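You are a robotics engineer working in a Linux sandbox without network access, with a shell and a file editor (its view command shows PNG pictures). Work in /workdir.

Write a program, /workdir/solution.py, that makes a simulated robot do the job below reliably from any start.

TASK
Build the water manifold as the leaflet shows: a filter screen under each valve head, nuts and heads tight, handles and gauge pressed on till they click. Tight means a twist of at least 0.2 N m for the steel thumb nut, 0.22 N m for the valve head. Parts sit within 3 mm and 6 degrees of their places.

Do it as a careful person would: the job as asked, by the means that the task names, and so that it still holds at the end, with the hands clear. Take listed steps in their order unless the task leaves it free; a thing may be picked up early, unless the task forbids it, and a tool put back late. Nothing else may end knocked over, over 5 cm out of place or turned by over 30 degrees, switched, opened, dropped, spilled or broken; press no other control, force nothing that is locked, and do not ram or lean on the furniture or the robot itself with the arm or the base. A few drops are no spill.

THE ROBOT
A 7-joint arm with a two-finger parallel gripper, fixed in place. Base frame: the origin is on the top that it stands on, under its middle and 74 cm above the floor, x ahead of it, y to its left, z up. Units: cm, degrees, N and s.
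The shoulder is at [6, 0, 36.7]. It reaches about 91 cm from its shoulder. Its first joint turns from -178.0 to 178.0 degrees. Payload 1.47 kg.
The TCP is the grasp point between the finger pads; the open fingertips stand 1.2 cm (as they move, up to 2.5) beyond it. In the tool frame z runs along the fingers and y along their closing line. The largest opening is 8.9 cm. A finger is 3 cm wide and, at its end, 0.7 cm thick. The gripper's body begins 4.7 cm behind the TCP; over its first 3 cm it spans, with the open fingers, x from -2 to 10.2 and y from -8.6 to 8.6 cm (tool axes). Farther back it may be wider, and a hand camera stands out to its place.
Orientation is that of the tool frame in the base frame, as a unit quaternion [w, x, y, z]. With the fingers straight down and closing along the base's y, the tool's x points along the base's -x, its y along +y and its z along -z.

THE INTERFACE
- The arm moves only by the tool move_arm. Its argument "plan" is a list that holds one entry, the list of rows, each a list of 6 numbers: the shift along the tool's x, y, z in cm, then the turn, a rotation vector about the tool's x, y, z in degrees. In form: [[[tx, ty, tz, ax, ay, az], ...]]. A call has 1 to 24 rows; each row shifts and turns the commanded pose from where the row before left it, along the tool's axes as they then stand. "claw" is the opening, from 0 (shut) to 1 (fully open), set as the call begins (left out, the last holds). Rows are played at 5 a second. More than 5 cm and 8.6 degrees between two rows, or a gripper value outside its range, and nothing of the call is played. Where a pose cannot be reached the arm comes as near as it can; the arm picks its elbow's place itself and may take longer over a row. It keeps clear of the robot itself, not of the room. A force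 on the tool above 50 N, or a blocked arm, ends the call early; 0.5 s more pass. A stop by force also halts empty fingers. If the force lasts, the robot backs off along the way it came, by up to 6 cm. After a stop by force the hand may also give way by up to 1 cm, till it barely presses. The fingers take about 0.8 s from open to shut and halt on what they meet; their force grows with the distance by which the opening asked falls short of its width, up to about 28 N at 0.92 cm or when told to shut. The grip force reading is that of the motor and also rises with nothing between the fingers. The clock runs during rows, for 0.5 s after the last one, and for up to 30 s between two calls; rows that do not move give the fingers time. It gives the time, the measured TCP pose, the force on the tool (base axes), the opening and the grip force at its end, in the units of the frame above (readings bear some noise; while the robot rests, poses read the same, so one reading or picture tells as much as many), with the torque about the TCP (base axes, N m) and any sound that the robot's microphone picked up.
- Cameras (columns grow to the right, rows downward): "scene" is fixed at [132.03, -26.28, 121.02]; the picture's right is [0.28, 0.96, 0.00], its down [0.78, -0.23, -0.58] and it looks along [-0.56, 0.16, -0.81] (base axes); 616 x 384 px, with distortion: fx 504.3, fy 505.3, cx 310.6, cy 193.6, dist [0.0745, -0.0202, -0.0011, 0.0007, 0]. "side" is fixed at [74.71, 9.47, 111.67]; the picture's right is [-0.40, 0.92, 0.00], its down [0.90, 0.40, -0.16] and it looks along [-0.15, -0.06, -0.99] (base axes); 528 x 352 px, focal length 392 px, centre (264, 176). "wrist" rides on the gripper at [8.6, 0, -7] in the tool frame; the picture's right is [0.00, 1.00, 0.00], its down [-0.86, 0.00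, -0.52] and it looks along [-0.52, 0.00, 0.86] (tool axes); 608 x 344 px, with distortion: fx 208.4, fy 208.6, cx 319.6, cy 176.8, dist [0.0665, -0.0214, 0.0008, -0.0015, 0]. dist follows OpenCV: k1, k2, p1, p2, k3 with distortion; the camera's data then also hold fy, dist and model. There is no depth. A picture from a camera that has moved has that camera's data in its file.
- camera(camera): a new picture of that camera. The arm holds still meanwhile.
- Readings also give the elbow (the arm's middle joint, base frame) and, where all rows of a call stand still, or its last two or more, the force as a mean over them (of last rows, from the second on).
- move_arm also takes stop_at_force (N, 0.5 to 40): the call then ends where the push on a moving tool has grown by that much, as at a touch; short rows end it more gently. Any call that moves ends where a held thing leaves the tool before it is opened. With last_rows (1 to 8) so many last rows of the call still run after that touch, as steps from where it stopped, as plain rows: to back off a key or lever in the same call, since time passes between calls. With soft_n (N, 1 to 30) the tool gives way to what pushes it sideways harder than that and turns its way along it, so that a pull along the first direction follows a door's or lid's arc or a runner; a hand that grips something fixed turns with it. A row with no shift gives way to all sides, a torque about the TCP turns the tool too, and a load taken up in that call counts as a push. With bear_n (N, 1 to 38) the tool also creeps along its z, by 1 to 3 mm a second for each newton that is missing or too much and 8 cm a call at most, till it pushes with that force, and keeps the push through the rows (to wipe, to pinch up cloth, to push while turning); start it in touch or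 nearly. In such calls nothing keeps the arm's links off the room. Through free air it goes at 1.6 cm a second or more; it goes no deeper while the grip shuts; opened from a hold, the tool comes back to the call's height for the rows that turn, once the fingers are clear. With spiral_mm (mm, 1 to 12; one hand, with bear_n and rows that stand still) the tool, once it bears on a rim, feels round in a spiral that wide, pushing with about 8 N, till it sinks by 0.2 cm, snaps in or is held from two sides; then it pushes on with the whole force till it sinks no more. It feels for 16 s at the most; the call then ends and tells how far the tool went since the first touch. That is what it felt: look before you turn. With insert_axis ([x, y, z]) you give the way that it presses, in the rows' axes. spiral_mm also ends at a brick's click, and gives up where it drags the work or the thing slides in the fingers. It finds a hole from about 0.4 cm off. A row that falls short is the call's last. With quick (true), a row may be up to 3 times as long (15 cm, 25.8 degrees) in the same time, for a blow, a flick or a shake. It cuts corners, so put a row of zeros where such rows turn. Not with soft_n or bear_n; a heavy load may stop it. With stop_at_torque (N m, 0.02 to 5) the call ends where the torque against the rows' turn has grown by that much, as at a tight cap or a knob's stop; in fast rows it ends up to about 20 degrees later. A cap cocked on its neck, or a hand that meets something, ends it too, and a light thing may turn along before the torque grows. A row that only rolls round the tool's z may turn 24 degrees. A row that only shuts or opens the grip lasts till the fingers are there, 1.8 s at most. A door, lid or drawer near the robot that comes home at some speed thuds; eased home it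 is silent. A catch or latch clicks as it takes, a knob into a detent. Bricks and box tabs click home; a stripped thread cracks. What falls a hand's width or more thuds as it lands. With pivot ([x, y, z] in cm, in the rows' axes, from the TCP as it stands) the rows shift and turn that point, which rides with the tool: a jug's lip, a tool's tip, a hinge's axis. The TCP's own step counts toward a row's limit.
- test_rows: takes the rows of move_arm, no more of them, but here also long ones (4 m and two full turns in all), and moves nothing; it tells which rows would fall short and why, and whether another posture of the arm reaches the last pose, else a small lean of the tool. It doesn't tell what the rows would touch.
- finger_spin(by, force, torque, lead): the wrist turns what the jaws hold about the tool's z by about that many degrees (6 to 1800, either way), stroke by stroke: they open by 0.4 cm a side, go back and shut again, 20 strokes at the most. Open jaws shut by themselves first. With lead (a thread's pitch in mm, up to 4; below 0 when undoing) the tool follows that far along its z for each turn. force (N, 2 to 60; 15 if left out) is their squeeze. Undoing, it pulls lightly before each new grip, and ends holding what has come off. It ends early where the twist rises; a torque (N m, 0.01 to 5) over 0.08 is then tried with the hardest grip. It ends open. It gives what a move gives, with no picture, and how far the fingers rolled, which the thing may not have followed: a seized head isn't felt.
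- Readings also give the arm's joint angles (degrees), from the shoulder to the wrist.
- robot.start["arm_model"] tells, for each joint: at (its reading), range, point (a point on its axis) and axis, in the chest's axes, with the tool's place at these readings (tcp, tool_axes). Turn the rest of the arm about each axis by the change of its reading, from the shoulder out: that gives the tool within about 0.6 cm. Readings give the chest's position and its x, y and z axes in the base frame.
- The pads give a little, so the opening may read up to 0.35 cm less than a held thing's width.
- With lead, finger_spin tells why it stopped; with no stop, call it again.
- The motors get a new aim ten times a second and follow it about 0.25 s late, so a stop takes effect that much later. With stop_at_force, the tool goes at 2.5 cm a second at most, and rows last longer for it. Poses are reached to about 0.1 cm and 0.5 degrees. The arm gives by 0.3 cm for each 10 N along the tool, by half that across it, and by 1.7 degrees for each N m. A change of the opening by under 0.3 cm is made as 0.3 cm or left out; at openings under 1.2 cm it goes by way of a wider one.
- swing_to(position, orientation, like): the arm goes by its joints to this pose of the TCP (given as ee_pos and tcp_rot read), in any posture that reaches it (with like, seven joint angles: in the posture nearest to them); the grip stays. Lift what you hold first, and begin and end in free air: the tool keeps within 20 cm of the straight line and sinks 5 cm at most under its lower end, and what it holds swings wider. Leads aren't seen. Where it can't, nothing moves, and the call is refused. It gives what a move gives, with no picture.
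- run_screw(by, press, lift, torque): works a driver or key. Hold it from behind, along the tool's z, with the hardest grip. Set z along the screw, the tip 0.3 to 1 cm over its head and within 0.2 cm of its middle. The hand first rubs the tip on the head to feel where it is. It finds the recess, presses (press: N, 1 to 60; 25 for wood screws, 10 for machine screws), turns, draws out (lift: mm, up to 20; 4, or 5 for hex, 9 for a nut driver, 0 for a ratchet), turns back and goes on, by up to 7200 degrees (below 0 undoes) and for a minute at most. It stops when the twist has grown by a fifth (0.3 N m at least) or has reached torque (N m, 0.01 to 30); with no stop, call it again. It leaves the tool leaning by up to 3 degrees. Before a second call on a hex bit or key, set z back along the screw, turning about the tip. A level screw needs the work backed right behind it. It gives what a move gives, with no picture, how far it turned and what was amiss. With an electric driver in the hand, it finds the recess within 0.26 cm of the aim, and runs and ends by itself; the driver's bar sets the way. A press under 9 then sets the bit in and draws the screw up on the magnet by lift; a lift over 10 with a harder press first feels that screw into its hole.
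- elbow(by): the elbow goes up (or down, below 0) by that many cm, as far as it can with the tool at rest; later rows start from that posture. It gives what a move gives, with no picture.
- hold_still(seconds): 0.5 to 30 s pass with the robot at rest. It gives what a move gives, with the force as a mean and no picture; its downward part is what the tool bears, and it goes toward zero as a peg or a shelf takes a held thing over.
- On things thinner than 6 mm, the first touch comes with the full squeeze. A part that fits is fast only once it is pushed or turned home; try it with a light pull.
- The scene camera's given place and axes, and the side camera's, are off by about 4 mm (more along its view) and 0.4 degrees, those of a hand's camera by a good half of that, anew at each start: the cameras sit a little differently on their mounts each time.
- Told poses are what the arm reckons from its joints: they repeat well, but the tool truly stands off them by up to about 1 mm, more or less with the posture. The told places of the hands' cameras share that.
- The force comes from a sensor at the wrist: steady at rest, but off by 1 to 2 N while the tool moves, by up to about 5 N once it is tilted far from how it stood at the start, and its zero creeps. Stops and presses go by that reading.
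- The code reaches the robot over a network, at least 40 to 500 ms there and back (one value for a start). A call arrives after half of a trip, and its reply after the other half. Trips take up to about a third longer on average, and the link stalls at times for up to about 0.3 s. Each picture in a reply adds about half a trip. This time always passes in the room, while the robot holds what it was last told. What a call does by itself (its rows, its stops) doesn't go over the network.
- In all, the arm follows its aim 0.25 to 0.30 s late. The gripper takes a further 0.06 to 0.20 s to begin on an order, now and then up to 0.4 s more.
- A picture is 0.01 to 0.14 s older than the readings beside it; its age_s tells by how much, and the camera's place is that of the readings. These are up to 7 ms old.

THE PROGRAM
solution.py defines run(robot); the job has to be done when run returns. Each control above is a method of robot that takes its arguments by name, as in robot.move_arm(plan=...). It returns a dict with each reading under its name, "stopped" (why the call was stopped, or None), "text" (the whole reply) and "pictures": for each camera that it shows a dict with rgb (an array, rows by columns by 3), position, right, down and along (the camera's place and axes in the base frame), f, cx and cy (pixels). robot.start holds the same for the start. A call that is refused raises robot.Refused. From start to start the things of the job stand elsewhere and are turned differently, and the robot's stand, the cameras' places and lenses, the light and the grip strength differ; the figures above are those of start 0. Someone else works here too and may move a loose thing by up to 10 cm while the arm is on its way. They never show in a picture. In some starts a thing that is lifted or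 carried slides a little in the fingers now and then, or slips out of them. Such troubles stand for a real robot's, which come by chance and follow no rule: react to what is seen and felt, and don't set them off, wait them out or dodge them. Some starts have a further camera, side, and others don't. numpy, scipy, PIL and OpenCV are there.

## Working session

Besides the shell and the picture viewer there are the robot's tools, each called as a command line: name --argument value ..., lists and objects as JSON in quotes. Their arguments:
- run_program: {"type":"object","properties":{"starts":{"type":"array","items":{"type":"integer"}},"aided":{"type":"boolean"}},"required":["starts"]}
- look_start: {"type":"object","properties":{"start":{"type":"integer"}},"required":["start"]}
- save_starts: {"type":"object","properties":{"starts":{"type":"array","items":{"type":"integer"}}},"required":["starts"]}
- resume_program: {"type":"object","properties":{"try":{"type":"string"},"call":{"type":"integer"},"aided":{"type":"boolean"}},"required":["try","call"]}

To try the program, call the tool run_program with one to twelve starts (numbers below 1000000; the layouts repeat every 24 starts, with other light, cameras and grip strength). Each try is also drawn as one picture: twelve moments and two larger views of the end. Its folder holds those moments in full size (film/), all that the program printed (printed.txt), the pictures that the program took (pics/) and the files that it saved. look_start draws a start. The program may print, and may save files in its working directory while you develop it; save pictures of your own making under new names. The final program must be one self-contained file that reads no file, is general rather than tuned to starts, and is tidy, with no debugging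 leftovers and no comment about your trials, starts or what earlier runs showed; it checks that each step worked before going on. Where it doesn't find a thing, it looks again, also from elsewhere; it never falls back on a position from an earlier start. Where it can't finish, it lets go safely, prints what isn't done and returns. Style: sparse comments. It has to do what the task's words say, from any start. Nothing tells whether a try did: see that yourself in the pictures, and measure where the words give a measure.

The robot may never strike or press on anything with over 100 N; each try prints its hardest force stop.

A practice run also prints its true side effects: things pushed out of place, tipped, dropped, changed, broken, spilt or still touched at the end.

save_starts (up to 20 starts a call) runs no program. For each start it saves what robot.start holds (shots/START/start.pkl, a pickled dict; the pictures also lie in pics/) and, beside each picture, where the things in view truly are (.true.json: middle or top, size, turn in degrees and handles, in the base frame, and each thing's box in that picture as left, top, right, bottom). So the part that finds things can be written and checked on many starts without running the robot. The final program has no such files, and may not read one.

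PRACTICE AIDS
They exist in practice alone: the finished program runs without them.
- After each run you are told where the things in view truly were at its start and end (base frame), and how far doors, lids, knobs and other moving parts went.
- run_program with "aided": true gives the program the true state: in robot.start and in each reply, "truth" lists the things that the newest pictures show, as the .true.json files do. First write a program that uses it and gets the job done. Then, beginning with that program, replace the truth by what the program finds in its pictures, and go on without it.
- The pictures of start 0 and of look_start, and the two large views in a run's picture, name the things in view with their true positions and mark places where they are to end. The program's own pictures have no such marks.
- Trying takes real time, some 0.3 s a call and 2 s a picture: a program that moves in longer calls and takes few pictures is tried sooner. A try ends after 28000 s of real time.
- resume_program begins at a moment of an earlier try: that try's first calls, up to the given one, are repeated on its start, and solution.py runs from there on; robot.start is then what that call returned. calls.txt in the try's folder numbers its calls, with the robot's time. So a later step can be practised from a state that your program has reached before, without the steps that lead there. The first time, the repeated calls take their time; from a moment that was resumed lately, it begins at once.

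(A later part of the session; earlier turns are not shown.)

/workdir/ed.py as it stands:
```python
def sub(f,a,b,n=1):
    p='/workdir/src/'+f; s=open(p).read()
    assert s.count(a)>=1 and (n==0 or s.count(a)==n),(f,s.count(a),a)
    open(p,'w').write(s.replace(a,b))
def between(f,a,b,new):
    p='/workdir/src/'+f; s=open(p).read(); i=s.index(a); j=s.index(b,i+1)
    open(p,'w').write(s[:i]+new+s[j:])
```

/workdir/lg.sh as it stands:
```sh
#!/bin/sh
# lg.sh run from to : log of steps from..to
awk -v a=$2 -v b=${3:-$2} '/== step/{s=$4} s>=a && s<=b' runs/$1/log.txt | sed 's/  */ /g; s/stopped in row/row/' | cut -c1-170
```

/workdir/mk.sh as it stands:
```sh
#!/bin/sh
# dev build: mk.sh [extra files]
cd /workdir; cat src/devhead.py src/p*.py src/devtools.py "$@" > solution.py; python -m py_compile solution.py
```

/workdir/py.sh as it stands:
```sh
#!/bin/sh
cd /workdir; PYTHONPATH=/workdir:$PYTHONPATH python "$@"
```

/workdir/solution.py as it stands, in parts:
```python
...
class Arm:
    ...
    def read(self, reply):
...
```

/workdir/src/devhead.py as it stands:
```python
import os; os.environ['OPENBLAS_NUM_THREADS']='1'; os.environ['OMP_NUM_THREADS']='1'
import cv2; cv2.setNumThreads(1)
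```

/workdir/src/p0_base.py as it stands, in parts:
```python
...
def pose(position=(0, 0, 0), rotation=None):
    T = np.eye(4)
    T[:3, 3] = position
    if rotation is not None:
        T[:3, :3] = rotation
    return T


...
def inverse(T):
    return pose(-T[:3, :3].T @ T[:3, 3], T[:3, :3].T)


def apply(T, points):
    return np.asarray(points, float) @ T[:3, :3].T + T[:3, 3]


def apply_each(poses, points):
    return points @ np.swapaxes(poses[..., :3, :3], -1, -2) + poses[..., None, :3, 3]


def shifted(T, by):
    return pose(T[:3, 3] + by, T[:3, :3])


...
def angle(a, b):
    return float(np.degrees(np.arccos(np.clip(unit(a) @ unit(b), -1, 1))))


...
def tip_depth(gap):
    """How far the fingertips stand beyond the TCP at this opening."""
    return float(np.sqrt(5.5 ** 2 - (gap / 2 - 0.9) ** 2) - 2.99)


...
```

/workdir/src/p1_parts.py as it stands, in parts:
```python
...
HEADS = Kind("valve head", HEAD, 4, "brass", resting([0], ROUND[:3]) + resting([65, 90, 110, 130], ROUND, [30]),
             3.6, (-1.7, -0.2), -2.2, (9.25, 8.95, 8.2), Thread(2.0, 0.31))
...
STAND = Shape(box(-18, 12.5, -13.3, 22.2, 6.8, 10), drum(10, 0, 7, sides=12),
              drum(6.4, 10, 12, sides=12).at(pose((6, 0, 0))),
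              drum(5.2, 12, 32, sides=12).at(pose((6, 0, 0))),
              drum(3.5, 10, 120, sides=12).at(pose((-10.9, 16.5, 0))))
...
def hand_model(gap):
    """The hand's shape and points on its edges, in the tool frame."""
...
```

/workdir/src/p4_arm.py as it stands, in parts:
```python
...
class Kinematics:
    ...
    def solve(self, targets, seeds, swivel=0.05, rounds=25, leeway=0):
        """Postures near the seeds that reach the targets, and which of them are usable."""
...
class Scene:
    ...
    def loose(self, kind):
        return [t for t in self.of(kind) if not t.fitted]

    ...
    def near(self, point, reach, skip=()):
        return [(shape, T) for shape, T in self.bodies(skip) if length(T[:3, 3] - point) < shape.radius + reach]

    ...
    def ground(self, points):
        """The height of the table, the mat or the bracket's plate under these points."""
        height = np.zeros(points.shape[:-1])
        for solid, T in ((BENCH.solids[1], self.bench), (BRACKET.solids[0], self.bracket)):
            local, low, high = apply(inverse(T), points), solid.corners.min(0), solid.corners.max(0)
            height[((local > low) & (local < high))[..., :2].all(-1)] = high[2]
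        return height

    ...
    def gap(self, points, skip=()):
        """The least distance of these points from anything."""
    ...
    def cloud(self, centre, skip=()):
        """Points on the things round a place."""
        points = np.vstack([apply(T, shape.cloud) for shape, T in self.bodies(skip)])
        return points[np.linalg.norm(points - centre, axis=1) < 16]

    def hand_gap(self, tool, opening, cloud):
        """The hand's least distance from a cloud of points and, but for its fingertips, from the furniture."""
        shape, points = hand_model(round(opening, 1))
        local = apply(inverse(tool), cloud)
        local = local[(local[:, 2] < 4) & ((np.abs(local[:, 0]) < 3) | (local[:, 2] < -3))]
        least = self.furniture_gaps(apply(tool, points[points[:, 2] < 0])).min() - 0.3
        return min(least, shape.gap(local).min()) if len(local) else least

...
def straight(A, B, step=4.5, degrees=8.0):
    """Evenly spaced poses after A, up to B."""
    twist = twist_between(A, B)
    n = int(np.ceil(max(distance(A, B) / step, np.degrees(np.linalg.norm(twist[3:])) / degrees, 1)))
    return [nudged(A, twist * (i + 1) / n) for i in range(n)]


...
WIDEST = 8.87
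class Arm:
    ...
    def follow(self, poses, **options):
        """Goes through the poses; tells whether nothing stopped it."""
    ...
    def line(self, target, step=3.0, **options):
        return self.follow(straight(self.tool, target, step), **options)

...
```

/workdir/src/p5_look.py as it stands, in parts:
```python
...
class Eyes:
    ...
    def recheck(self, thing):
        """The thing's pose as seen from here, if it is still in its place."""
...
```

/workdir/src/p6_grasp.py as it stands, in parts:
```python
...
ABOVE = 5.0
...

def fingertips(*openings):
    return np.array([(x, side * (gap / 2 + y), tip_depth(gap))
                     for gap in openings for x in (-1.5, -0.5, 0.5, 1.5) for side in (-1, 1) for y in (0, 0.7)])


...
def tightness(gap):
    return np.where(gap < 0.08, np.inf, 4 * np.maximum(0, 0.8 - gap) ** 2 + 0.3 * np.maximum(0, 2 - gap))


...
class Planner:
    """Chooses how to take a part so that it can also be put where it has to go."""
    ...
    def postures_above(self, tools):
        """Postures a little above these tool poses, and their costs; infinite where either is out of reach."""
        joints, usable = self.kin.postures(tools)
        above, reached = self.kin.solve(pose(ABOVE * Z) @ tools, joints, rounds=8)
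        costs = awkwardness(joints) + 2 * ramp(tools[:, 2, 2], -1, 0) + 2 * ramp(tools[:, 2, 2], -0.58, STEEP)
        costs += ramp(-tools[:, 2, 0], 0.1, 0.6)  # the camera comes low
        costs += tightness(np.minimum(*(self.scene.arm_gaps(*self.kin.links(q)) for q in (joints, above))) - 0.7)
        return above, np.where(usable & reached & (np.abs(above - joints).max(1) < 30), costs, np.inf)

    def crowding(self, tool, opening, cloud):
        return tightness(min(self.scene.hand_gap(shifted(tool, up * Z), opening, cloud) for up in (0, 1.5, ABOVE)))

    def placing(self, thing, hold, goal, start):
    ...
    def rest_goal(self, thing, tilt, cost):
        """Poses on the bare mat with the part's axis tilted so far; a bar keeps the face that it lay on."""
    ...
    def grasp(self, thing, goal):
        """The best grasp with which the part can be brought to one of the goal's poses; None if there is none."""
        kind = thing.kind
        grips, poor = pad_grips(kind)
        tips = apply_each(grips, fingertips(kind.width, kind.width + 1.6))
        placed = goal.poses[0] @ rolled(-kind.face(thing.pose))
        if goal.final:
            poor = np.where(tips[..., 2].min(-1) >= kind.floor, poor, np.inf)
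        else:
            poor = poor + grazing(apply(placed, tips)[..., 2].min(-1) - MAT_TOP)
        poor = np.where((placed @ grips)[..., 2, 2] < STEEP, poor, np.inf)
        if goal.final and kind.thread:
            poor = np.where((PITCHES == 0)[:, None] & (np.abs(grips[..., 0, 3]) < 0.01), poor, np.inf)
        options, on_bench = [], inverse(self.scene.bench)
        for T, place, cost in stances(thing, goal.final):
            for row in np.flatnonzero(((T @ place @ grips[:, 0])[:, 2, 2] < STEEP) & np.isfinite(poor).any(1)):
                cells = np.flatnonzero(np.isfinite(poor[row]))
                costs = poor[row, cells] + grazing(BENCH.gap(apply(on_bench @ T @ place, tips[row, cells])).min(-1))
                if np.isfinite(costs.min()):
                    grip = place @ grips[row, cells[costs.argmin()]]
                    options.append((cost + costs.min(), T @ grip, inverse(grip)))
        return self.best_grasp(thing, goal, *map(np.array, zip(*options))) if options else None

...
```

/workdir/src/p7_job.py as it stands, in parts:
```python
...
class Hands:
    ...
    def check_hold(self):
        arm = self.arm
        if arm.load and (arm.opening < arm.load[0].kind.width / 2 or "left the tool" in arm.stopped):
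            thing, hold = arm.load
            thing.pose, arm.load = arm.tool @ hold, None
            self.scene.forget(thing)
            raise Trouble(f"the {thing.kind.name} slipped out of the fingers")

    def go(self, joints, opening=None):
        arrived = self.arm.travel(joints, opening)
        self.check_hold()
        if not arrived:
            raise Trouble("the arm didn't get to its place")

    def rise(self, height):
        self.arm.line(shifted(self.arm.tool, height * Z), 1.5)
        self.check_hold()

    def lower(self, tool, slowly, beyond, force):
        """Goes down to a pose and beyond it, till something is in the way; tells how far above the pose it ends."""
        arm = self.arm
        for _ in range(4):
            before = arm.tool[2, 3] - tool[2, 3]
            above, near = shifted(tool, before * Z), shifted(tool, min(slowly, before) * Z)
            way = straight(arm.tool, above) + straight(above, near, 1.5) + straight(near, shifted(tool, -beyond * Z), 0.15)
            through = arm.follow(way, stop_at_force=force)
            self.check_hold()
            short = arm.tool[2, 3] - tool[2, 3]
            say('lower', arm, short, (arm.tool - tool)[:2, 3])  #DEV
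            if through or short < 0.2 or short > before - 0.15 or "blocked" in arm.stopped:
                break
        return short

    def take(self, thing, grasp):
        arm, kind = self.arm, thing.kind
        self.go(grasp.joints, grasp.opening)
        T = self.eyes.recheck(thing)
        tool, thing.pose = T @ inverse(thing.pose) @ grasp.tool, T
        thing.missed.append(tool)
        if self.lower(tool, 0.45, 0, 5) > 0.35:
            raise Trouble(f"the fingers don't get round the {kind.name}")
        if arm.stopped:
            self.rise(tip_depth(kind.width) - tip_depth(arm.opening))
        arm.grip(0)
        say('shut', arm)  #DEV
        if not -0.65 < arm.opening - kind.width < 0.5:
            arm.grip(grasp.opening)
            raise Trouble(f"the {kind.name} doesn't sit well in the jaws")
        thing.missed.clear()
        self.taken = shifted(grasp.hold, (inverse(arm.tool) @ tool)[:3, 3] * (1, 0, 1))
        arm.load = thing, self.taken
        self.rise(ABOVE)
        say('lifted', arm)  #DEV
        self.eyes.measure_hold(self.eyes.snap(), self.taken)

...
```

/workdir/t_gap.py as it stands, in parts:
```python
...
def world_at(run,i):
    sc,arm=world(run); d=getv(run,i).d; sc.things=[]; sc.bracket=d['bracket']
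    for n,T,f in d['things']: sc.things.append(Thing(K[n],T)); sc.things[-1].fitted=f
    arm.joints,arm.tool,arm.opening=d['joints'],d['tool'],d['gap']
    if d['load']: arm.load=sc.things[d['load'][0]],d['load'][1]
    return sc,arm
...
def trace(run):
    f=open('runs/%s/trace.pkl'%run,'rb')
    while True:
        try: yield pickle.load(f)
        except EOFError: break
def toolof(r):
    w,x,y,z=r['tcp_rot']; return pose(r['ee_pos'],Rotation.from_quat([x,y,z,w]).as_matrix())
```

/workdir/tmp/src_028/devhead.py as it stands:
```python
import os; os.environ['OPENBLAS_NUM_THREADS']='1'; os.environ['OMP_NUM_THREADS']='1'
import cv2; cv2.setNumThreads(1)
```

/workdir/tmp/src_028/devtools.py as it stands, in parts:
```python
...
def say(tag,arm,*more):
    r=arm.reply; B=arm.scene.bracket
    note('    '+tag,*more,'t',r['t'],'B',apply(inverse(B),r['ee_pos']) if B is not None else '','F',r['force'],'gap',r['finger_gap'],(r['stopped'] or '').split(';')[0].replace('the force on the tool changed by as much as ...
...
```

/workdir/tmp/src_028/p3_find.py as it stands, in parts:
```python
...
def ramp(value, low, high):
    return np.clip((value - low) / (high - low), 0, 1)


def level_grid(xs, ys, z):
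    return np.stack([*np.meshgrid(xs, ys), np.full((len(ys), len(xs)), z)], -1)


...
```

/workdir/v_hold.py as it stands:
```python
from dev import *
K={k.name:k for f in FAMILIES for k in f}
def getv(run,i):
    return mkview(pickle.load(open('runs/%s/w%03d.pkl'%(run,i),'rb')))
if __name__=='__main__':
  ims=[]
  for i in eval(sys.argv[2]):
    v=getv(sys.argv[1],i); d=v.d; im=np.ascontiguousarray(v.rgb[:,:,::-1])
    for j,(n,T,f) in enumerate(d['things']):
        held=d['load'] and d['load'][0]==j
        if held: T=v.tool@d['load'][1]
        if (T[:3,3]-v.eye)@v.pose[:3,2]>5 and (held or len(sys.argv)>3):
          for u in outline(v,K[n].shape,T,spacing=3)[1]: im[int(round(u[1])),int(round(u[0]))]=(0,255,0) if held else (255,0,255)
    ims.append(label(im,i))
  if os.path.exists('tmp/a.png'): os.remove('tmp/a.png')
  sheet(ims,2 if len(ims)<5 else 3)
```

```bash
cd /workdir && cat > tmp/e.py <<'E'
from t_gap import *
import re
np.set_printoptions(precision=1)
@functools.lru_cache(None)
def wire(g): return hand_model(g)[0].wire(.5)
def gaps(T,gap):
    W=wire(round(gap,1)); P=apply(T,W); g=STAND.gap(P); i=g.argmin()
    return g[i],P[i],W[i]
L=[]
for p in sorted(glob.glob('runs/*/trace.pkl')):
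    run=p.split('/')[1]
    for n,name,k,r in trace(run):
        if 'ee_pos' not in r or r['ee_pos'][0]>30 or r['ee_pos'][2]>25 or 'meet the' in r['text']: continue
        T=toolof(r); L.append((gaps(T,8.87),gaps(T,r['finger_gap']),run,n,r['finger_gap'],[a for a in k if a!='plan']))
for l in sorted(L,key=lambda l:l[0][0])[:30]: print('%.2f'%l[0][0],l[0][1],l[0][2],'| %.2f'%l[1][0],l[1][2],*l[2:])
E
./py.sh tmp/e.py; cat t_plan.py; cat t2.sh
```

```text
0.48 [13.   9.5  6.3] [1.6 5.3 0.8] | 1.42 [ 1.6  6.5 -3.4] 024_start1 303 5.2 ['stop_at_force']
0.51 [13.   9.6  6.4] [1.6 5.3 0.8] | 1.51 [ 1.6  6.5 -3.4] 024_start1 304 5.15 ['stop_at_force']
0.56 [13.1  9.4  6.3] [1.6 5.1 1.2] | 1.56 [ 1.6  6.5 -3.4] 030_start49 290 5.15 ['stop_at_force']
0.63 [13.1  9.4  6.3] [1.6 5.1 1.2] | 1.66 [ 1.6  6.5 -3.4] 030_start49 289 5.21 ['stop_at_force']
0.76 [13.3 13.1  8. ] [1.6 5.1 1.2] | 1.99 [1.6 2.4 2.4] 024_start1 407 3.47 []
0.79 [13.3 13.1  7.6] [1.6 5.1 1.2] | 1.55 [ 1.6  6.5 -3.4] 024_start1 401 5.15 []
0.81 [13.3 14.2  8.5] [-1.6 -8.2 -4.4] | 2.10 [-1.6 -5.8 -3.3] 030_start67 192 3.92 ['stop_at_force']
0.81 [13.3 14.2  8.4] [-1.6 -8.2 -4.4] | 2.21 [-3.6 -5.5 -7.7] 030_start67 193 1.47 ['claw']
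0.83 [13.3 18.4  6.5] [ 1.5  8.3 -4.4] | 1.56 [ 1.6  6.5 -3.4] 024_start1 404 5.15 ['stop_at_force']
0.83 [13.3 18.4  6.5] [ 1.5  8.3 -4.4] | 1.56 [ 1.6  6.5 -3.4] 024_start1 403 5.15 ['stop_at_force']
0.83 [13.3 18.4  6.7] [ 1.5  8.3 -4.4] | 1.56 [ 1.6  6.5 -3.4] 024_start1 405 5.15 []
0.83 [13.3 18.4  6.7] [ 1.5  8.3 -4.4] | 2.03 [ 1.6  5.6 -3.2] 024_start1 406 3.47 ['claw']
0.98 [13.5 13.1  7.6] [1.6 5.1 1.2] | 1.75 [ 1.6  6.5 -3.4] 030_start49 393 5.15 []
1.03 [13.5 18.6  6.8] [ 1.5  8.3 -4.4] | 1.76 [ 1.6  6.5 -3.4] 030_start49 396 5.15 ['stop_at_force']
1.07 [13.6 18.6  6.9] [ 1.5  8.3 -4.4] | 1.81 [ 1.6  6.5 -3.4] 030_start49 395 5.15 ['stop_at_force']
1.11 [13.4 13.3 11.1] [1.6 5.1 1.2] | 1.72 [1.6 3.3 2.2] 030_start49 397 5.15 []
1.17 [13.7 15.3  7.7] [-1.6  5.2  1.2] | 1.47 [-1.6  3.8  2. ] 028_start48 509 6.08 []
1.19 [13.7 15.2  7.6] [-1.6  5.2  1.2] | 1.88 [-1.6  2.5  2.4] 028_start48 513 3.56 []
1.32 [13.8 10.5  8.5] [-1.6 -5.2  1. ] | 2.87 [-1.6 -4.7 -3.3] 030_start67 194 1.47 []
1.48 [14.  14.9  8.4] [-1.6  8.2 -4.4] | 1.76 [-2.7  5.5 -7.7] 024_start19 529 6.09 ['stop_at_force']
1.48 [14.  14.9  8.4] [-1.6  8.2 -4.4] | 1.77 [-2.4  5.5 -7.7] 024_start19 530 3.67 ['claw']
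1.66 [13.9 23.7 11.7] [-3.9 -2.4 -7.7] | 1.66 [-3.9 -2.  -7.7] 030_start67 590 6.09 ['stop_at_force']
1.66 [13.8 23.7 11.7] [-3.9 -2.4 -7.7] | 1.66 [-3.9 -2.1 -7.7] 030_start67 591 3.57 ['claw']
1.72 [14.2 13.8  5.3] [-1.6  6.2 -1.6] | 2.03 [-1.6  6.9 -3.5] 028_start48 511 6.08 ['stop_at_force']
1.73 [14.2 13.8  5.3] [-1.6  6.2 -1.6] | 2.22 [-3.8  5.5 -7.7] 028_start48 512 3.56 ['claw']
1.82 [14.3 11.2  8.4] [-1.6 -5.2  1. ] | 2.65 [-1.6 -2.7  2.2] 024_start19 186 3.93 ['claw']
1.82 [14.3 11.3  8.5] [-1.6 -5.2  1. ] | 3.18 [-1.6 -1.5  2.4] 024_start19 190 1.47 []
1.89 [14.1 21.4 11.9] [ 2.8 -5.5 -7.7] | 1.89 [ 2.9 -5.5 -7.7] 030_start64 336 5.97 ['stop_at_force']
1.89 [14.1 21.4 11.9] [ 2.8 -5.5 -7.7] | 1.89 [ 2.5 -5.5 -7.7] 030_start64 337 3.56 ['claw']
1.95 [14.4 18.5  9.7] [ 1.6 -8.2 -4.6] | 2.31 [ 1.6 -6.9 -3.5] 023_start16 525 5.97 ['stop_at_force']
from t_det import *
K={k.name:k for f in FAMILIES for k in f}
class R: pass
SEATS=[(HOT,0,BAR_Y),(COLD,0,-BAR_Y)]+[(k,x,0) for k in(CLAMPS,NUTS) for x in(STUD_X,-STUD_X)]+[(k,x,y) for k in(SCREENS,HEADS) for y in(BAR_Y,-BAR_Y) for x in(PORT_X,-PORT_X)]+[(k,x,y) for k,y in((REDS,BAR_Y),(BLUES,-BAR_Y)) for x in(PORT_X,-PORT_X)]+[(GAUGES,0,-BAR_Y)]
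def world(L):
    d=pickle.load(open(f'tmp/det{L}.pkl','rb')); sc=Scene(); sc.bench=sc.bracket=d['bench']; sc.leaflet=d['leaflet']; sc.things=[Thing(K[n],T) for n,T,_ in d['things']]
    r=R(); r.start=pickle.load(open(f'shots/{L}/start.pkl','rb')); arm=Arm(r,sc); return sc,arm,Planner(arm,sc)
if __name__=='__main__':
  for L in eval(sys.argv[1]):
    sc,arm,pl=world(L); t0=time.time(); out=[]; n=0
    for kind,x,y in SEATS:
        seat=sc.bracket@flat_pose(x,y,0,90*(kind is CLAMPS))
        c=sorted([t for t in sc.of(kind) if not t.fitted],key=lambda t:length(t.pose[:3,3]))
        if not c: continue
        t=c[0]
        for st in range(4):
            s='%s r%.0f t%.0f'%(kind.name,length((t.pose[:3,3]-SHOULDER)[:2]),angle(t.pose[:3,2],Z)); n+=1
            try: g=pl.plan(t,seat)
            except Trouble as e: out.append(s+' NONE'); break
            p=pl.placing(t,g.hold,g.goal,g.joints); arm.load=(t,g.hold); ok=arm.route(g.joints,p.joints,kind.width) is not None; arm.load=None
            if not ok: pickle.dump((g.joints,p.joints),open(f'tmp/nr{L}.pkl','wb'))
            gc=np.min(g.goal.costs)
            if g.cost-gc>float(sys.argv[2]) or not ok or gc>10: out.append(s+' c%.1f g%d tilt%.0f/%.0f roll%.0f op%.1f'%(g.cost-gc,round(angle(p.pose[:3,2],Z)),angle(g.tool[:3,2],-Z),angle((p.pose@inverse(g.hold))[:3,2],-Z),90-angle(g.tool[:3,1],Z),g.opening-kind.width)+' NOROUTE'*(not ok))
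            t.pose=p.pose
            if g.goal.final: break
        t.pose=seat@pose((0,0,kind.home)); t.fitted=True
    print(L,n,'%.0fs'%(time.time()-t0),' | '.join(out))
(python $1 "range(0,24,2)" $2 > tmp/o1.txt 2>&1 & python $1 "range(1,24,2)" $2 > tmp/o2.txt 2>&1; wait); cat tmp/o1.txt tmp/o2.txt
```

```bash
cd /workdir && rm -rf tmp/src_030 && cp -r src tmp/src_030 && (time sh t2.sh t_plan.py 9.5) > tmp/plan_before.txt 2>&1; cat tmp/plan_before.txt
```

```text
0 24 22s 
2 21 9s valve head r71 t90 c2.2 g90 tilt8/7 roll0 op2.4
4 26 16s valve head r21 t90 c2.4 g90 tilt8/7 roll0 op1.6 | valve head r32 t90 c1.2 g90 tilt0/0 roll-0 op2.4
6 23 12s 
8 26 21s thumb nut r66 t180 c11.4 g90 tilt68/23 roll-0 op2.4 | valve head r45 t108 c2.7 g90 tilt15/15 roll-14 op2.4
10 23 13s 
12 23 16s 
14 26 17s thumb nut r75 t90 c2.3 g90 tilt23/23 roll0 op2.4
16 25 17s valve head r29 t90 c1.4 g90 tilt0/0 roll-0 op2.4 | valve head r53 t127 c0.8 g90 tilt7/30 roll-0 op2.4
18 23 15s 
20 26 16s valve head r42 t110 c1.3 g90 tilt3/23 roll-0 op2.4 | valve head r54 t110 c1.4 g90 tilt5/15 roll0 op2.4
22 24 15s 
1 25 24s valve head r15 t130 c6.9 g112 tilt38/53 roll23 op1.6
3 25 14s valve head r55 t132 c1.1 g90 tilt4/38 roll-0 op2.4
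5 24 18s 
7 24 13s 
9 24 15s 
11 23 11s valve head r20 t90 c2.6 g90 tilt15/15 roll0 op2.4
13 24 15s valve head r46 t106 c1.7 g90 tilt23/7 roll0 op2.4
15 23 12s 
17 24 14s 
19 25 14s valve head r32 t90 c1.7 g90 tilt0/0 roll0 op2.4 | valve head r37 t110 c3.1 g90 tilt3/23 roll0 op2.4
21 27 19s thumb nut r67 t89 c0.4 g90 tilt1/0 roll0 op2.4
23 23 14s 

real	3m8.298s
user	6m8.972s
sys	0m0.490s
```

```bash
cd /workdir && cat > tmp/e.py <<'E'
from ed import *
sub('p6_grasp.py','''def fingertips(*openings):
    return np.array([(x, side * (gap / 2 + y), tip_depth(gap))
                     for gap in openings for x in (-1.5, -0.5, 0.5, 1.5) for side in (-1, 1) for y in (0, 0.7)])
''','''def fingertips(*openings, heights=(0,)):
    return np.array([(x, side * (gap / 2 + y), tip_depth(gap) - up) for up in heights for gap in openings
                     for x in (-1.5, -0.5, 0.5, 1.5) for side in (-1, 1) for y in (0, 0.7 + 0.35 * up)])


def overhung(tools):
    return STAND.gap(tools[..., :3, 3] + ABOVE * Z) < 8


def way_out(tools):
    """Poses on the way from grips to where the hand waits: above them, or behind where the robot's stand is near."""
    lifted = pose(1.5 * Z) @ tools
    return lifted, np.where(overhung(tools)[..., None, None], lifted @ pose(-4 * Z), pose(ABOVE * Z) @ tools)
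''')
sub('p6_grasp.py','self.kin.solve(pose(ABOVE * Z) @ tools, joints, rounds=8)','self.kin.solve(way_out(tools)[1], joints, rounds=8)')
sub('p6_grasp.py','''        return tightness(min(self.scene.hand_gap(shifted(tool, up * Z), opening, cloud) for up in (0, 1.5, ABOVE)))
''','''        way = np.array([tool, *way_out(tool)])
        own = STAND.gap(apply_each(way, hand_model(WIDEST)[1])).min()  # the robot guards itself as if the hand were open
        cost = tightness(min(self.scene.hand_gap(T, opening, cloud) for T in way))
        return cost + 8 * ramp(-own, -1.6, -0.5) if own > 0.5 else np.inf
''')
sub('p6_grasp.py','''        tips = apply_each(grips, fingertips(kind.width, kind.width + 1.6))
''','''        uneven = np.ptp(self.scene.ground(thing.pose[:3, 3] + level_grid((-6, 0, 6), (-6, 0, 6), 0))) > 1
        tips = apply_each(grips, fingertips(kind.width, kind.width + 1.6, heights=np.arange(0, 0.1 + 2 * uneven, 0.4)))
''')
sub('p7_job.py','''        self.go(grasp.joints, grasp.opening)
        T = self.eyes.recheck(thing)
        tool, thing.pose = T @ inverse(thing.pose) @ grasp.tool, T
        thing.missed.append(tool)
''','''        thing.missed.append(grasp.tool)
        self.go(grasp.joints, grasp.opening)
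        T = self.eyes.recheck(thing)
        tool, thing.pose = T @ inverse(thing.pose) @ grasp.tool, T
        if overhung(tool):
            arm.line(way_out(tool)[0], 1.5, stop_at_force=5)
''')
sub('p7_job.py','''        self.rise(ABOVE)
        say('lifted', arm)  #DEV
''','''        self.back_out()
        say('lifted', arm)  #DEV
''')
sub('p7_job.py','''    def lower(self, tool, slowly''','''    def back_out(self):
        lifted, clear = way_out(self.arm.tool)
        self.arm.follow([lifted] + straight(lifted, clear, 1.5))
        self.check_hold()

    def lower(self, tool, slowly''')
E
./py.sh tmp/e.py; (time sh t2.sh t_plan.py 9.5) > tmp/plan_after.txt 2>&1; diff <(sed 's/ [0-9]*s / /' tmp/plan_before.txt) <(sed 's/ [0-9]*s / /' tmp/plan_after.txt); ./lg.sh 030_start68 2 3 | head -30; grep -h -B6 TROUBLE runs/030_start53/log.txt | sed 's/  */ /g' | cut -c1-170
```

```text
2c2
< 2 21 valve head r71 t90 c2.2 g90 tilt8/7 roll0 op2.4
---
> 2 22 valve head r71 t90 c2.2 g90 tilt8/7 roll0 op2.4
13c13
< 1 25 valve head r15 t130 c6.9 g112 tilt38/53 roll23 op1.6
---
> 1 25 valve head r15 t130 c15.9 g90 tilt23/45 roll23 op1.6
23c23
< 21 27 thumb nut r67 t89 c0.4 g90 tilt1/0 roll0 op2.4
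---
> 21 27 thumb nut r67 t89 c0.5 g90 tilt1/0 roll0 op2.4
26,28c26,28
< real	3m8.298s
< user	6m8.972s
< sys	0m0.490s
---
> real	5m32.256s
> user	10m42.766s
> sys	0m8.798s
 24 == step 2 clamp bar (10.3, 0) call 65 t 175.7 wall 693 cpu 135 mem 232 things 20
 26 inspect clamp bar 2 3.19 0.5 clamp bar mp bar [-0.01 0. 0.06] tilt 0/0
 26 plan 4.35 final tilt 30.0 open 3.9 at [-34. -6.06 1.92] 0.0
 27 recheck [-0.01 0. 0. ] 0.3 ?
 27 lower 0.99 [-0.03 0.01] t 193.5 B [-33.72 -6.03 5.42] F [1.2, -0.5, 2.8] gap 3.96 row 6: touch
 27 lower 0.98 [0.08 0.04] t 195.2 B [-33.77 -6.13 5.41] F [0.6, 0.6, 3.8] gap 3.96 row 4: touch
 27 TROUBLE the fingers don't get round the clamp bar t 195.2 B [-33.77 -6.13 5.41] F [0.6, 0.6, 3.8] gap 3.96 row 4: touch
 29 forget clamp bar [ 80.6 -23.2 1.92] 0.04
 29 inspect clamp bar 2 0.89 0.54 clamp bar mp bar [-0.03 -0.1 0.05] tilt 0/5
 29 plan 8.18 final tilt 45.0 open 3.9 at [-33.98 -11.09 1.92] 0.0
 30 recheck [-0.08 -0.01 0. ] 0.68 mp bar [ 0.05 -0.09 -0.02] tilt 0/0
 30 lower -0.02 [0.02 0.01] t 218.7 B [-35.08 -11.06 4.27] F [1.5, -0.3, 3.7] gap 3.96 
 30 shut t 220.9 B [-35.08 -11.08 4.27] F [1.7, -0.2, 3.8] gap 1.52 
 30 lifted t 222.8 B [-35.06 -11.06 9.27] F [1.4, -0.4, 2.8] gap 1.52 
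 31 hold True slip [-0.03 0.16] 0.04 sup 0.34 0.14 px 2.04 true mp bar [0.06 0.06 0.08] tilt 0/0
 31 carried t 227.5 B [10.28 1.07 13.55] F [0.1, -1.2, -0.4] gap 1.52 
 32 hold False slip [-0.02 -0.06] -0.64 sup 0.48 -0.01 px 1.15 true mp bar [ 0.06 0.03 -0.13] tilt 0/0
 32 align [0.04 0.03 0.05] 0.42
 32 lower -0.14 [-0.01 -0.05] t 235.9 B [10.26 1.04 8.49] F [0.2, -1.0, 0.5] gap 1.52 row 2: touch
 32 released t 237.8 B [10.35 0.96 8.5 ] F [0.3, -1.3, 0.5] gap 2.93 
 33 align [0.02 0.02 0.09] 0.43
 33 confirm 0.55 [ 0.05 -0.02 6.1 ] 0.74 mp bar [ 0.04 0.14 -0.09] tilt 0/0
 33 == step 3 clamp bar (-10.3, 0) call 96 t 239.8 wall 762 cpu 140 mem 232 things 20
 35 inspect clamp bar 2 3.15 0.54 clamp bar mp bar [-0.14 -0.04 0.01] tilt 0/11
 35 plan 2.63 final tilt 15.0 open 3.9 at [-27.69 -8.84 1.92] 0.0
 36 recheck [-0.14 -0.05 0. ] 0.78 mp bar [ 0. 0.01 -0.02] tilt 0/0
 36 lower -0.05 [-0.04 0.01] t 256.7 B [-27.75 -8.68 4.3 ] F [0.6, 0.0, 1.1] gap 3.92 
 36 shut t 258.5 B [-27.74 -8.68 4.32] F [0.9, 0.0, 1.3] gap 1.47 
 36 lifted t 260.5 B [-27.73 -8.72 9.29] F [0.6, 0.0, 0.5] gap 1.47 
 37 hold False slip [-0.03 0.18] 0.56 sup 0.48 0.05 px 1.79 true mp bar [ 0. 0.01 -0.01] tilt 0/0
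 18 align [0.01 0. 0.02] 0.61
 18 confirm 0.5 [-0.02 0.01 4.1 ] 0.11 er bar [ 0.64 -0. 0.58] tilt 0/0
 18 == step 1 cold bar (0, -4.4) call 48 t 117.6 wall 463 cpu 74 mem 232 things 20
 20 inspect cold bar 2 10.72 0.52 cold bar er bar [ 0.66 -0.06 0.66] tilt 0/0
 20 plan 0.31 final tilt 0.0 open 5.0 at [-29.17 2.1 2.8 ] 0.0
 21 recheck [-0.04 -0.08 0. ] 0.02 ?
 21 TROUBLE the cold bar isn't where it was t 130.7 B [-29.26 2.1 9.38] F [0.0, 0.3, -0.4] gap 5.04 
--
 24 recheck [ 0.02 -0.02 0. ] 0.46 er bar [-0.5 0.06 0.6 ] tilt 90/0
 24 lower 1.26 [-0.12 -0.02] t 148.5 B [-27.91 11.86 5.68] F [-1.0, 0.2, -0.8] gap 5.08 stopped in row 4: touch
 24 lower 0.93 [-0.03 -0.05] t 150.0 B [-27.94 11.77 5.35] F [-2.5, 0.6, -0.1] gap 5.12 stopped in row 3: touch
 24 lower 0.72 [0.07 0.01] t 151.4 B [-27.87 11.67 5.14] F [-2.0, -0.6, -0.6] gap 5.08 stopped in row 4: touch
 24 lower -0.06 [0.05 0.03] t 153.5 B [-27.85 11.69 4.36] F [-1.5, 0.6, 0.7] gap 5.08 
 24 shut t 155.2 B [-27.76 11.69 4.31] F [-1.5, 1.6, -0.3] gap 3.96 
 24 TROUBLE the cold bar doesn't sit well in the jaws t 156.8 B [-27.85 11.64 4.37] F [0.1, 0.1, -0.3] gap 5.04 
```

```bash
cd /workdir && ./lg.sh 030_start53 1 | head -40; cat > tmp/e.py <<'E'
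from t_gap import *
np.set_printoptions(precision=2)
sc,arm=world_at('030_start49',121); pl=Planner(arm,sc)
t=sc.loose(HEADS)[0]; print(t.pose)
def bg(thing,goal,costs,tools,holds):
    joints,awk=pl.postures_above(tools); cloud=sc.cloud(thing.pose[:3,3],(thing,)); L=[]
    for i in range(len(costs)):
        if np.isinf(awk[i]): continue
        way=np.array([tools[i],*way_out(tools[i])]); own=STAND.gap(apply_each(way,hand_model(WIDEST)[1])).min(1)
        hg=[min(sc.hand_gap(T,o,cloud) for T in way) for o in(5.2,4.6,4.2)]
        if own.min()>-1.5 and max(hg)>-.5: L.append((costs[i]+awk[i]+4*abs(tools[i][2,1]),costs[i],awk[i],angle(tools[i][:3,2],-Z),90-angle(tools[i][:3,1],Z),tools[i][2,0],*own,*hg))
    for l in sorted(L)[:25]: print(np.array(l))
pl.best_grasp=bg
for tilt in(90,112): print(tilt,'tot poor awk tilt roll camz own3 hand3'); pl.grasp(t,pl.rest_goal(t,tilt,0))
E
./py.sh tmp/e.py
```

```text
 18 == step 1 cold bar (0, -4.4) call 48 t 117.6 wall 463 cpu 74 mem 232 things 20
 20 inspect cold bar 2 10.72 0.52 cold bar er bar [ 0.66 -0.06 0.66] tilt 0/0
 20 plan 0.31 final tilt 0.0 open 5.0 at [-29.17 2.1 2.8 ] 0.0
 21 recheck [-0.04 -0.08 0. ] 0.02 ?
 21 TROUBLE the cold bar isn't where it was t 130.7 B [-29.26 2.1 9.38] F [0.0, 0.3, -0.4] gap 5.04 
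 23 inspect cold bar 2 5.37 0.52 cold bar er bar [-0.49 0.04 0.62] tilt 90/0
 23 plan 1.05 final tilt 0.0 open 5.0 at [-27.87 11.76 2.8 ] 0.0
 24 recheck [ 0.02 -0.02 0. ] 0.46 er bar [-0.5 0.06 0.6 ] tilt 90/0
 24 lower 1.26 [-0.12 -0.02] t 148.5 B [-27.91 11.86 5.68] F [-1.0, 0.2, -0.8] gap 5.08 row 4: touch
 24 lower 0.93 [-0.03 -0.05] t 150.0 B [-27.94 11.77 5.35] F [-2.5, 0.6, -0.1] gap 5.12 row 3: touch
 24 lower 0.72 [0.07 0.01] t 151.4 B [-27.87 11.67 5.14] F [-2.0, -0.6, -0.6] gap 5.08 row 4: touch
 24 lower -0.06 [0.05 0.03] t 153.5 B [-27.85 11.69 4.36] F [-1.5, 0.6, 0.7] gap 5.08 
 24 shut t 155.2 B [-27.76 11.69 4.31] F [-1.5, 1.6, -0.3] gap 3.96 
 24 TROUBLE the cold bar doesn't sit well in the jaws t 156.8 B [-27.85 11.64 4.37] F [0.1, 0.1, -0.3] gap 5.04 
 26 inspect cold bar 2 2.83 0.48 cold bar er bar [-0.49 -0.06 0.7 ] tilt 90/90
 26 plan 6.63 90.0 tilt 0.0 open 5.0 at [-27.71 10.96 2.8 ] 90.0
 27 recheck [-0.02 -0.07 0. ] 0.56 er bar [-0.47 0. 0.6 ] tilt 90/90
 27 lower -0.02 [0.01 0.04] t 178.0 B [-25.14 10.89 4.4 ] F [0.2, 0.2, -0.5] gap 5.04 
 27 shut t 179.9 B [-25.14 10.88 4.4 ] F [0.8, 0.2, -0.5] gap 2.6 
 27 lifted t 181.6 B [-25.19 10.92 9.39] F [-0.1, 0.1, -6.3] gap 2.6 
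 28 hold False slip [0.01 0.04] -0.34 sup 0.38 -0.01 px 1.12 true er bar [-0.01 0.43 -0.52] tilt 90/90
 28 carried t 183.6 B [-25.3 9.7 9.37] F [-0.2, 0.1, -6.1] gap 2.6 
 29 hold False slip [-0.02 0.06] -0.69 sup 0.39 -0.01 px 2.02 true er bar [ 0.04 0.5 -0.52] tilt 90/90
 29 lower 0.04 [0.02 0.06] t 188.5 B [-25.3 9.65 4.44] F [0.0, 0.2, -5.9] gap 2.6 row 10: touch
 29 released t 190.0 B [-25.39 9.57 4.43] F [0.0, 0.2, -0.7] gap 4.04 
 29 tipped t 195.0 B [-25.23 6.69 5.97] F [-0.3, 0.4, -0.8] gap 5.64 
 31 inspect cold bar 2 5.71 0.47 cold bar er bar [ 0.07 -0.1 0.89] tilt 45/45
 31 plan 5.44 45.0 tilt 0.0 open 5.0 at [-27.9 8.1 2.8] 45.0
 32 recheck [-0.02 -0.07 0. ] 0.51 er bar [ 0.09 -0.03 0.8 ] tilt 45/45
 32 lower 0.04 [ 0.01 -0.03] t 214.2 B [-30.59 7.93 4.46] F [0.1, 0.3, -0.7] gap 5.04 
 32 shut t 215.9 B [-30.58 7.93 4.45] F [0.4, -0.3, -0.7] gap 2.6 
 32 lifted t 217.5 B [-30.57 7.91 9.37] F [-0.1, 0.4, -6.4] gap 2.6 
 33 hold False slip [-0.02 -0. ] -0.55 sup 0.46 0.09 px 0.81 true er bar [-0.07 -0.06 -0.79] tilt 45/45
 33 carried t 219.5 B [-30.62 7.82 9.53] F [-0.1, 0.3, -6.3] gap 2.6 
 34 hold False slip [-0.02 0.11] -0.11 sup 0.42 0.08 px 1.35 true er bar [-0.01 -0.07 -0.72] tilt 45/45
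 34 lower 0.02 [-0.03 -0.02] t 224.7 B [-30.63 7.86 4.47] F [-0.1, 0.8, -5.2] gap 2.6 row 11: touch
 34 released t 226.3 B [-30.64 7.86 4.46] F [0.2, 0.2, -0.8] gap 4.04 
 34 tipped t 231.1 B [-30.46 4.83 5.95] F [0.2, 0.2, -1.1] gap 5.64 
 36 inspect cold bar 2 10.95 0.51 cold bar er bar [ 0.62 -0.04 0.67] tilt 0/0
 36 plan 0.33 final tilt 0.0 open 5.0 at [-27.87 6.76 2.8 ] 0.0
[[ 0.72  0.45 -0.53 17.28]
 [ 0.04 -0.79 -0.61  9.31]
 [-0.7   0.42 -0.59  1.68]
 [ 0.    0.    0.    1.  ]]
90 tot poor awk tilt roll camz own3 hand3
[ 2.18  0.6   0.74 25.99 12.11  0.38 -0.01  0.09  1.5  -0.53 -0.32 -0.17]
[ 2.47  0.67  0.96 32.76 12.11  0.5   0.02  0.33  1.89 -0.11  0.1   0.25]
[  2.59   0.62   1.13  32.76 -12.11   0.5   -0.02  -0.29   1.21  -0.52  -0.35  -0.24]
[ 6.45  4.01  0.83 24.41 23.9   0.08  0.27  0.08  1.6  -0.43 -0.21 -0.06]
[ 6.58  4.4   0.56 26.86 23.9   0.2   0.45  0.29  2.09  0.08  0.29  0.44]
[ 6.98  4.91  0.44 30.86 23.9   0.31  0.69  0.49  2.43  0.44  0.65  0.8 ]
112 tot poor awk tilt roll camz own3 hand3
[ 2.18  0.6   0.74 25.99 12.11  0.38 -0.01  0.09  1.5  -0.53 -0.32 -0.17]
[ 2.47  0.67  0.96 32.76 12.11  0.5   0.02  0.33  1.89 -0.11  0.1   0.25]
[  2.59   0.62   1.13  32.76 -12.11   0.5   -0.02  -0.29   1.21  -0.52  -0.35  -0.24]
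[ 2.82  0.76  1.23 39.77 12.11  0.6   0.36  0.4   2.27  0.3   0.51  0.65]
[  2.86   0.7    1.32  39.77 -12.11   0.6    0.43   0.34   1.79   0.02   0.17   0.28]
[  3.15   0.78   1.53  46.9  -12.11   0.7    1.01   1.01   2.32   0.6    0.75   0.83]
[ 3.32  0.99  1.48 46.9  12.11  0.7   0.79  0.62  2.64  0.7   0.9   1.04]
[  3.78   1.2    1.75  54.12 -12.11   0.78   1.82   1.28   3.03   0.23   0.31   0.27]
[ 4.01  1.44  1.73 54.12 12.11  0.78  1.12  0.86  2.99  0.57  0.57  0.57]
[ 6.45  4.01  0.83 24.41 23.9   0.08  0.27  0.08  1.6  -0.43 -0.21 -0.06]
[ 6.58  4.4   0.56 26.86 23.9   0.2   0.45  0.29  2.09  0.08  0.29  0.44]
[ 6.98  4.91  0.44 30.86 23.9   0.31  0.69  0.49  2.43  0.44  0.65  0.8 ]
```

```bash
cd /workdir && ./mk.sh; python -c "import ast;ast.parse(open('solution.py').read())"
```

```text
(no output)
```

resume_program --try "030_start49" --call 387 --aided true

```text
start 49: the program ran to its end; ended at 1871 s after 209 calls; force stops 0; side effects: none; picture: runs/031_start49/film.png
truly, at the start (base frame, cm): manifold bracket middle [47.8, 4.1, 4.5], turned 138.0 degrees; hot water bar middle [62.9, -22.9, 3.4], turned 138.0 degrees; cold water bar middle [68.2, -16.9, 3.4], turned 138.0 degrees; clamp bar middle [80.1, -17.3, 1.9], turned -109.0 degrees; clamp bar middle [88.4, -14.1, 1.9], turned -153.0 degrees; filter screen middle [48.2, 27.2, 2.5], turned -123.0 degrees; filter screen middle [33.8, 26.9, 2.5], turned -61.0 degrees; filter screen middle [35.5, 0.1, 2.5], turned -39.0 degrees; filter screen middle [26.9, 33.0, 2.5], turned 47.0 degrees; steel thumb nut middle [63.8, 5.5, 2.1], turned 31.0 degrees; steel thumb nut middle [45.0, -12.8, 2.1], turned 159.0 degrees; valve head middle [39.4, 31.4, 2.8], turned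 36.0 degrees; valve head middle [17.4, 9.5, 1.7], turned -42.0 degrees; valve head middle [33.7, 35.8, 2.8], turned -50.0 degrees; valve head middle [23.2, 46.0, 1.4], turned -170.0 degrees; red valve handle middle [26.5, 12.1, 2.1], turned 110.0 degrees
truly, at the end (base frame, cm): manifold bracket middle [47.8, 4.0, 4.5], turned 138.0 degrees; hot water bar middle [44.9, 0.8, 4.6], turned 138.0 degrees; cold water bar middle [50.9, 7.3, 4.6], turned 138.0 degrees; clamp bar middle [39.8, 10.5, 6.1], turned 138.0 degrees; clamp bar middle [55.2, -3.2, 6.1], turned -42.0 degrees; filter screen middle [46.4, 10.5, 6.7], turned -172.0 degrees; filter screen middle [48.6, -3.3, 6.7], turned -98.0 degrees; filter screen middle [40.5, 4.0, 6.7], turned -96.0 degrees; filter screen middle [54.6, 3.2, 6.7], turned -101.0 degrees; steel thumb nut middle [39.8, 10.5, 7.7], turned 12.0 degrees; steel thumb nut middle [55.2, -3.2, 7.7], turned 128.0 degrees; valve head middle [40.5, 4.1, 8.2], turned -85.0 degrees; valve head middle [54.6, 3.2, 8.2], turned -148.0 degrees; valve head middle [48.6, -3.3, 8.2], turned -84.0 degrees; valve head middle [46.4, 10.6, 8.2], turned -71.0 degrees; red valve handle middle [40.5, 4.1, 10.5], turned 79.0 degrees
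Fitted: valve head
Fitted: red handle
Fitted: red handle
Fitted: blue handle
Fitted: blue handle
Trying again: the gauge slipped out of the fingers
Fitted: gauge
The manifold is built.
```

```bash
cd /workdir; ./lg.sh 031_start49 13 | head -24; ./lg.sh 031_start49 18 | head -60
```

```text
 -1 == step 13 valve head (-5.5, -4.4) call 388 t 1365.0 wall 1583 cpu 1 mem 137 things 20
 1 inspect valve head 2 4.25 0.56 valve head e head [ 0.03 -0.01 0.05] tilt 125/126
 1 plan 28.22 112.0 tilt 46.9 open 5.2 at [26.15 16.13 1.65] 125.88
 2 recheck [-0.01 -0. 0. ] 0.66 e head [ 0.04 -0.01 0.05] tilt 125/126
 2 lower 0.01 [0.04 0.05] t 1398.4 B [26.48 15. 3.83] F [1.2, 1.1, 0.9] gap 5.15 
 2 shut t 1400.2 B [26.47 15.03 3.83] F [1.6, 0.8, 1.4] gap 3.47 
 2 lifted t 1402.1 B [26.67 12.1 8.05] F [1.4, 1.2, -0.2] gap 3.47 
 3 hold False slip [0.02 0.02] 0.47 sup 0.66 0.02 px 0.52 true e head [0.07 0.05 0.02] tilt 125/126
 3 carried t 1405.7 B [ 33.52 -10.73 9.63] F [1.2, -0.1, -0.1] gap 3.47 
 4 hold False slip [ 0.01 -0.01] 0.31 sup 0.59 0.01 px 0.12 true e head [ 0.04 -0.01 -0.02] tilt 111/112
 4 lower 0.06 [-0. 0.01] t 1410.4 B [ 33.59 -10.73 4.59] F [0.9, -0.6, 1.2] gap 3.47 row 11: touch
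 4 released t 1412.2 B [ 33.6 -10.74 4.59] F [1.2, -0.4, 1.2] gap 5.01 
 6 inspect valve head 2 0.7 0.52 valve head e head [-0.05 0.05 -0.03] tilt 108/110
 6 plan 13.19 12.0 tilt 42.5 open 6.0 at [ 35.09 -10.37 2.63] 110.0
 7 recheck [-0.01 0.02 0. ] 0.47 e head [-0.04 0.03 -0.03] tilt 108/110
 7 lower -0.05 [-0.04 -0.03] t 1432.0 B [ 35.53 -10.07 4.4 ] F [-0.4, 1.5, -0.2] gap 5.99 
 7 shut t 1433.9 B [ 35.53 -10.07 4.41] F [-0.5, 1.6, -0.4] gap 3.61 
 7 lifted t 1435.8 B [ 35.51 -10. 9.44] F [-0.3, 1.3, -1.8] gap 3.61 
 8 hold False slip [ 0.04 -0.01] 1.5 sup 0.43 0.04 px 0.58 true e head [0.04 0.02 0.04] tilt 108/110
 8 carried t 1441.0 B [ 34.05 -11.62 9.22] F [1.3, 0.4, -0.1] gap 3.61 
 9 hold False slip [-0.07 0.09] -1.63 sup 0.41 0.02 px 0.71 true e head [-0.12 -0.01 0.07] tilt 13/12
 9 lower 0.12 [-0.06 -0.04] t 1445.5 B [ 34.02 -11.47 4.3 ] F [1.8, 0.4, 1.3] gap 3.61 row 9: touch
 9 released t 1447.4 B [ 34.02 -11.47 4.3 ] F [1.3, 0.0, 1.3] gap 5.04 
 11 inspect valve head 2 0.7 0.52 valve head e head [-0.02 -0.02 0.01] tilt 0/0
 44 == step 18 gauge (0, -4.4) call 555 t 1790.0 wall 2087 cpu 30 mem 319 things 20
 46 inspect gauge 2 5.46 0.8 gauge ?
 46 plan 0.54 final tilt 0.0 open 6.3 at [-21.38 -15.87 3.2 ] 0.0
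 47 recheck [0.01 0.02 0. ] 0.69 ?
 47 lower -0.03 [ 0. -0.03] t 1806.4 B [-21.4 -15.87 5.88] F [0.4, -0.2, 0.3] gap 6.27 
 47 shut t 1808.2 B [-21.4 -15.88 5.89] F [0.7, 0.0, 0.4] gap 4.0 
 47 TROUBLE the gauge slipped out of the fingers t 1809.8 B [-21.38 -15.97 11.03] F [0.4, -0.3, 0.9] gap 2.44 row 5: the held thing left the tool
 47 search gauge 0
 52 inspect gauge 2 5.1 0.77 gauge ?
 52 plan 0.54 final tilt 0.0 open 6.3 at [-21.41 -15.95 3.2 ] 0.0
 53 recheck [0. 0.04 0. ] 0.69 ?
 53 lower 0.0 [0.07 0.02] t 1836.7 B [-21.42 -16.05 5.91] F [0.3, 0.0, 0.1] gap 6.27 
 53 shut t 1838.6 B [-21.39 -15.99 5.85] F [0.4, -0.1, 0.0] gap 3.95 
 53 lifted t 1840.5 B [-21.41 -16.04 10.87] F [0.6, 0.0, -0.7] gap 3.95 
 54 hold False slip [0. 0.05] 0.8 sup 0.63 0.01 px 0.55 true ?
 54 carried t 1843.8 B [-0.02 -4.39 15.18] F [0.5, 0.2, -0.4] gap 3.95 
 55 hold False slip [0.02 0.03] 0.78 sup 0.6 0.02 px 0.57 true ?
 55 align [-0.03 -0.05 -0.03] 0.57
 55 lower 0.01 [0.07 0.02] t 1850.0 B [-0.16 -4.41 10.21] F [0.2, 0.3, 0.6] gap 3.95 row 18: touch
 55 released t 1851.9 B [-0.16 -4.41 10.2 ] F [0.1, 0.0, 0.1] gap 5.35 
 56 align [-0.03 -0.04 -0.04] 0.54
 56 confirm 0.64 [-0. -0.03 7.56] 1.16 er bar [ 0.39 0.43 -2.92] tilt 0/0
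 56 lower 0.06 [ 0. -0.01] t 1859.1 B [-0.12 -4.38 12.07] F [0.3, -0.2, 1.2] gap 2.63 row 9: touch
 56 press t 1860.6 B [-0.13 -4.37 12.06] F [0.0, -0.1, 4.1] gap 2.63 
 56 press t 1862.0 B [-0.15 -4.4 12.04] F [-2.9, -0.3, 10.5] gap 2.69 
 56 press t 1864.2 B [-0.19 -4.48 12.05] F [-3.4, -0.5, 14.4] gap 2.13 
 56 press t 1866.4 B [-0.17 -4.51 11.89] F [-4.7, -0.1, 17.6] gap 2.63 heard: snap
 57 align [-0.02 -0.04 -0.05] 0.54
 57 confirm 0.65 [0.07 0. 7.35] -0.68 er bar [ 0.45 0.4 -2.7 ] tilt 0/0
 57 END 0 left t 1870.7 B [-0.08 -4.27 30.6 ] F [0.7, 0.0, 0.1] gap 2.55 
```

```bash
cd /workdir && cat final.sh mk.sh; ./final.sh; wc -l solution.py; grep -n "#" solution.py | grep -v "^[0-9]*:# ---"
```

```text
#!/bin/sh
# final build
cd /workdir; cat src/p*.py | grep -v '#DEV$' > solution.py; python -m py_compile solution.py; awk 'length>120{print FILENAME": "FNR": "length}' solution.py; wc solution.py
#!/bin/sh
# dev build: mk.sh [extra files]
cd /workdir; cat src/devhead.py src/p*.py src/devtools.py "$@" > solution.py; python -m py_compile solution.py
solution.py: 797: 121
solution.py: 1357: 122
solution.py: 1375: 121
solution.py: 1413: 122
solution.py: 1617: 121
solution.py: 1794: 123
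  2070  12503 101009 solution.py
2070 solution.py
308:ON_OUTLETS = 28  # the roll of a bar that leans on its side outlets
649:LIKELY, SURE = 0.22, 0.48  # shares of an outline that lie on edges in the pictures
875:        self.low[3] = 33  # short of a straight elbow
948:        self.missed = []  # tool poses of grips that failed
957:        self.bumps = []  # places where something unseen was felt
1241:        self.clarity = 0  # the share of a true outline that this camera shows
1524:SPARE_OPENING = {2.4: 0, 1.6: 0.3, 1.0: 1.2, 0.6: 3}  # cm beyond the part's width: cost
1611:        costs += ramp(-tools[:, 2, 0], 0.1, 0.6)  # the camera comes low
1617:        own = STAND.gap(apply_each(way, hand_model(WIDEST)[1])).min()  # the robot guards itself as if the hand were open
1762:        self.taken = None  # the load's pose in the fingers when they shut
1763:        self.turned = 0  # degrees by which the part in work has been screwed on
```

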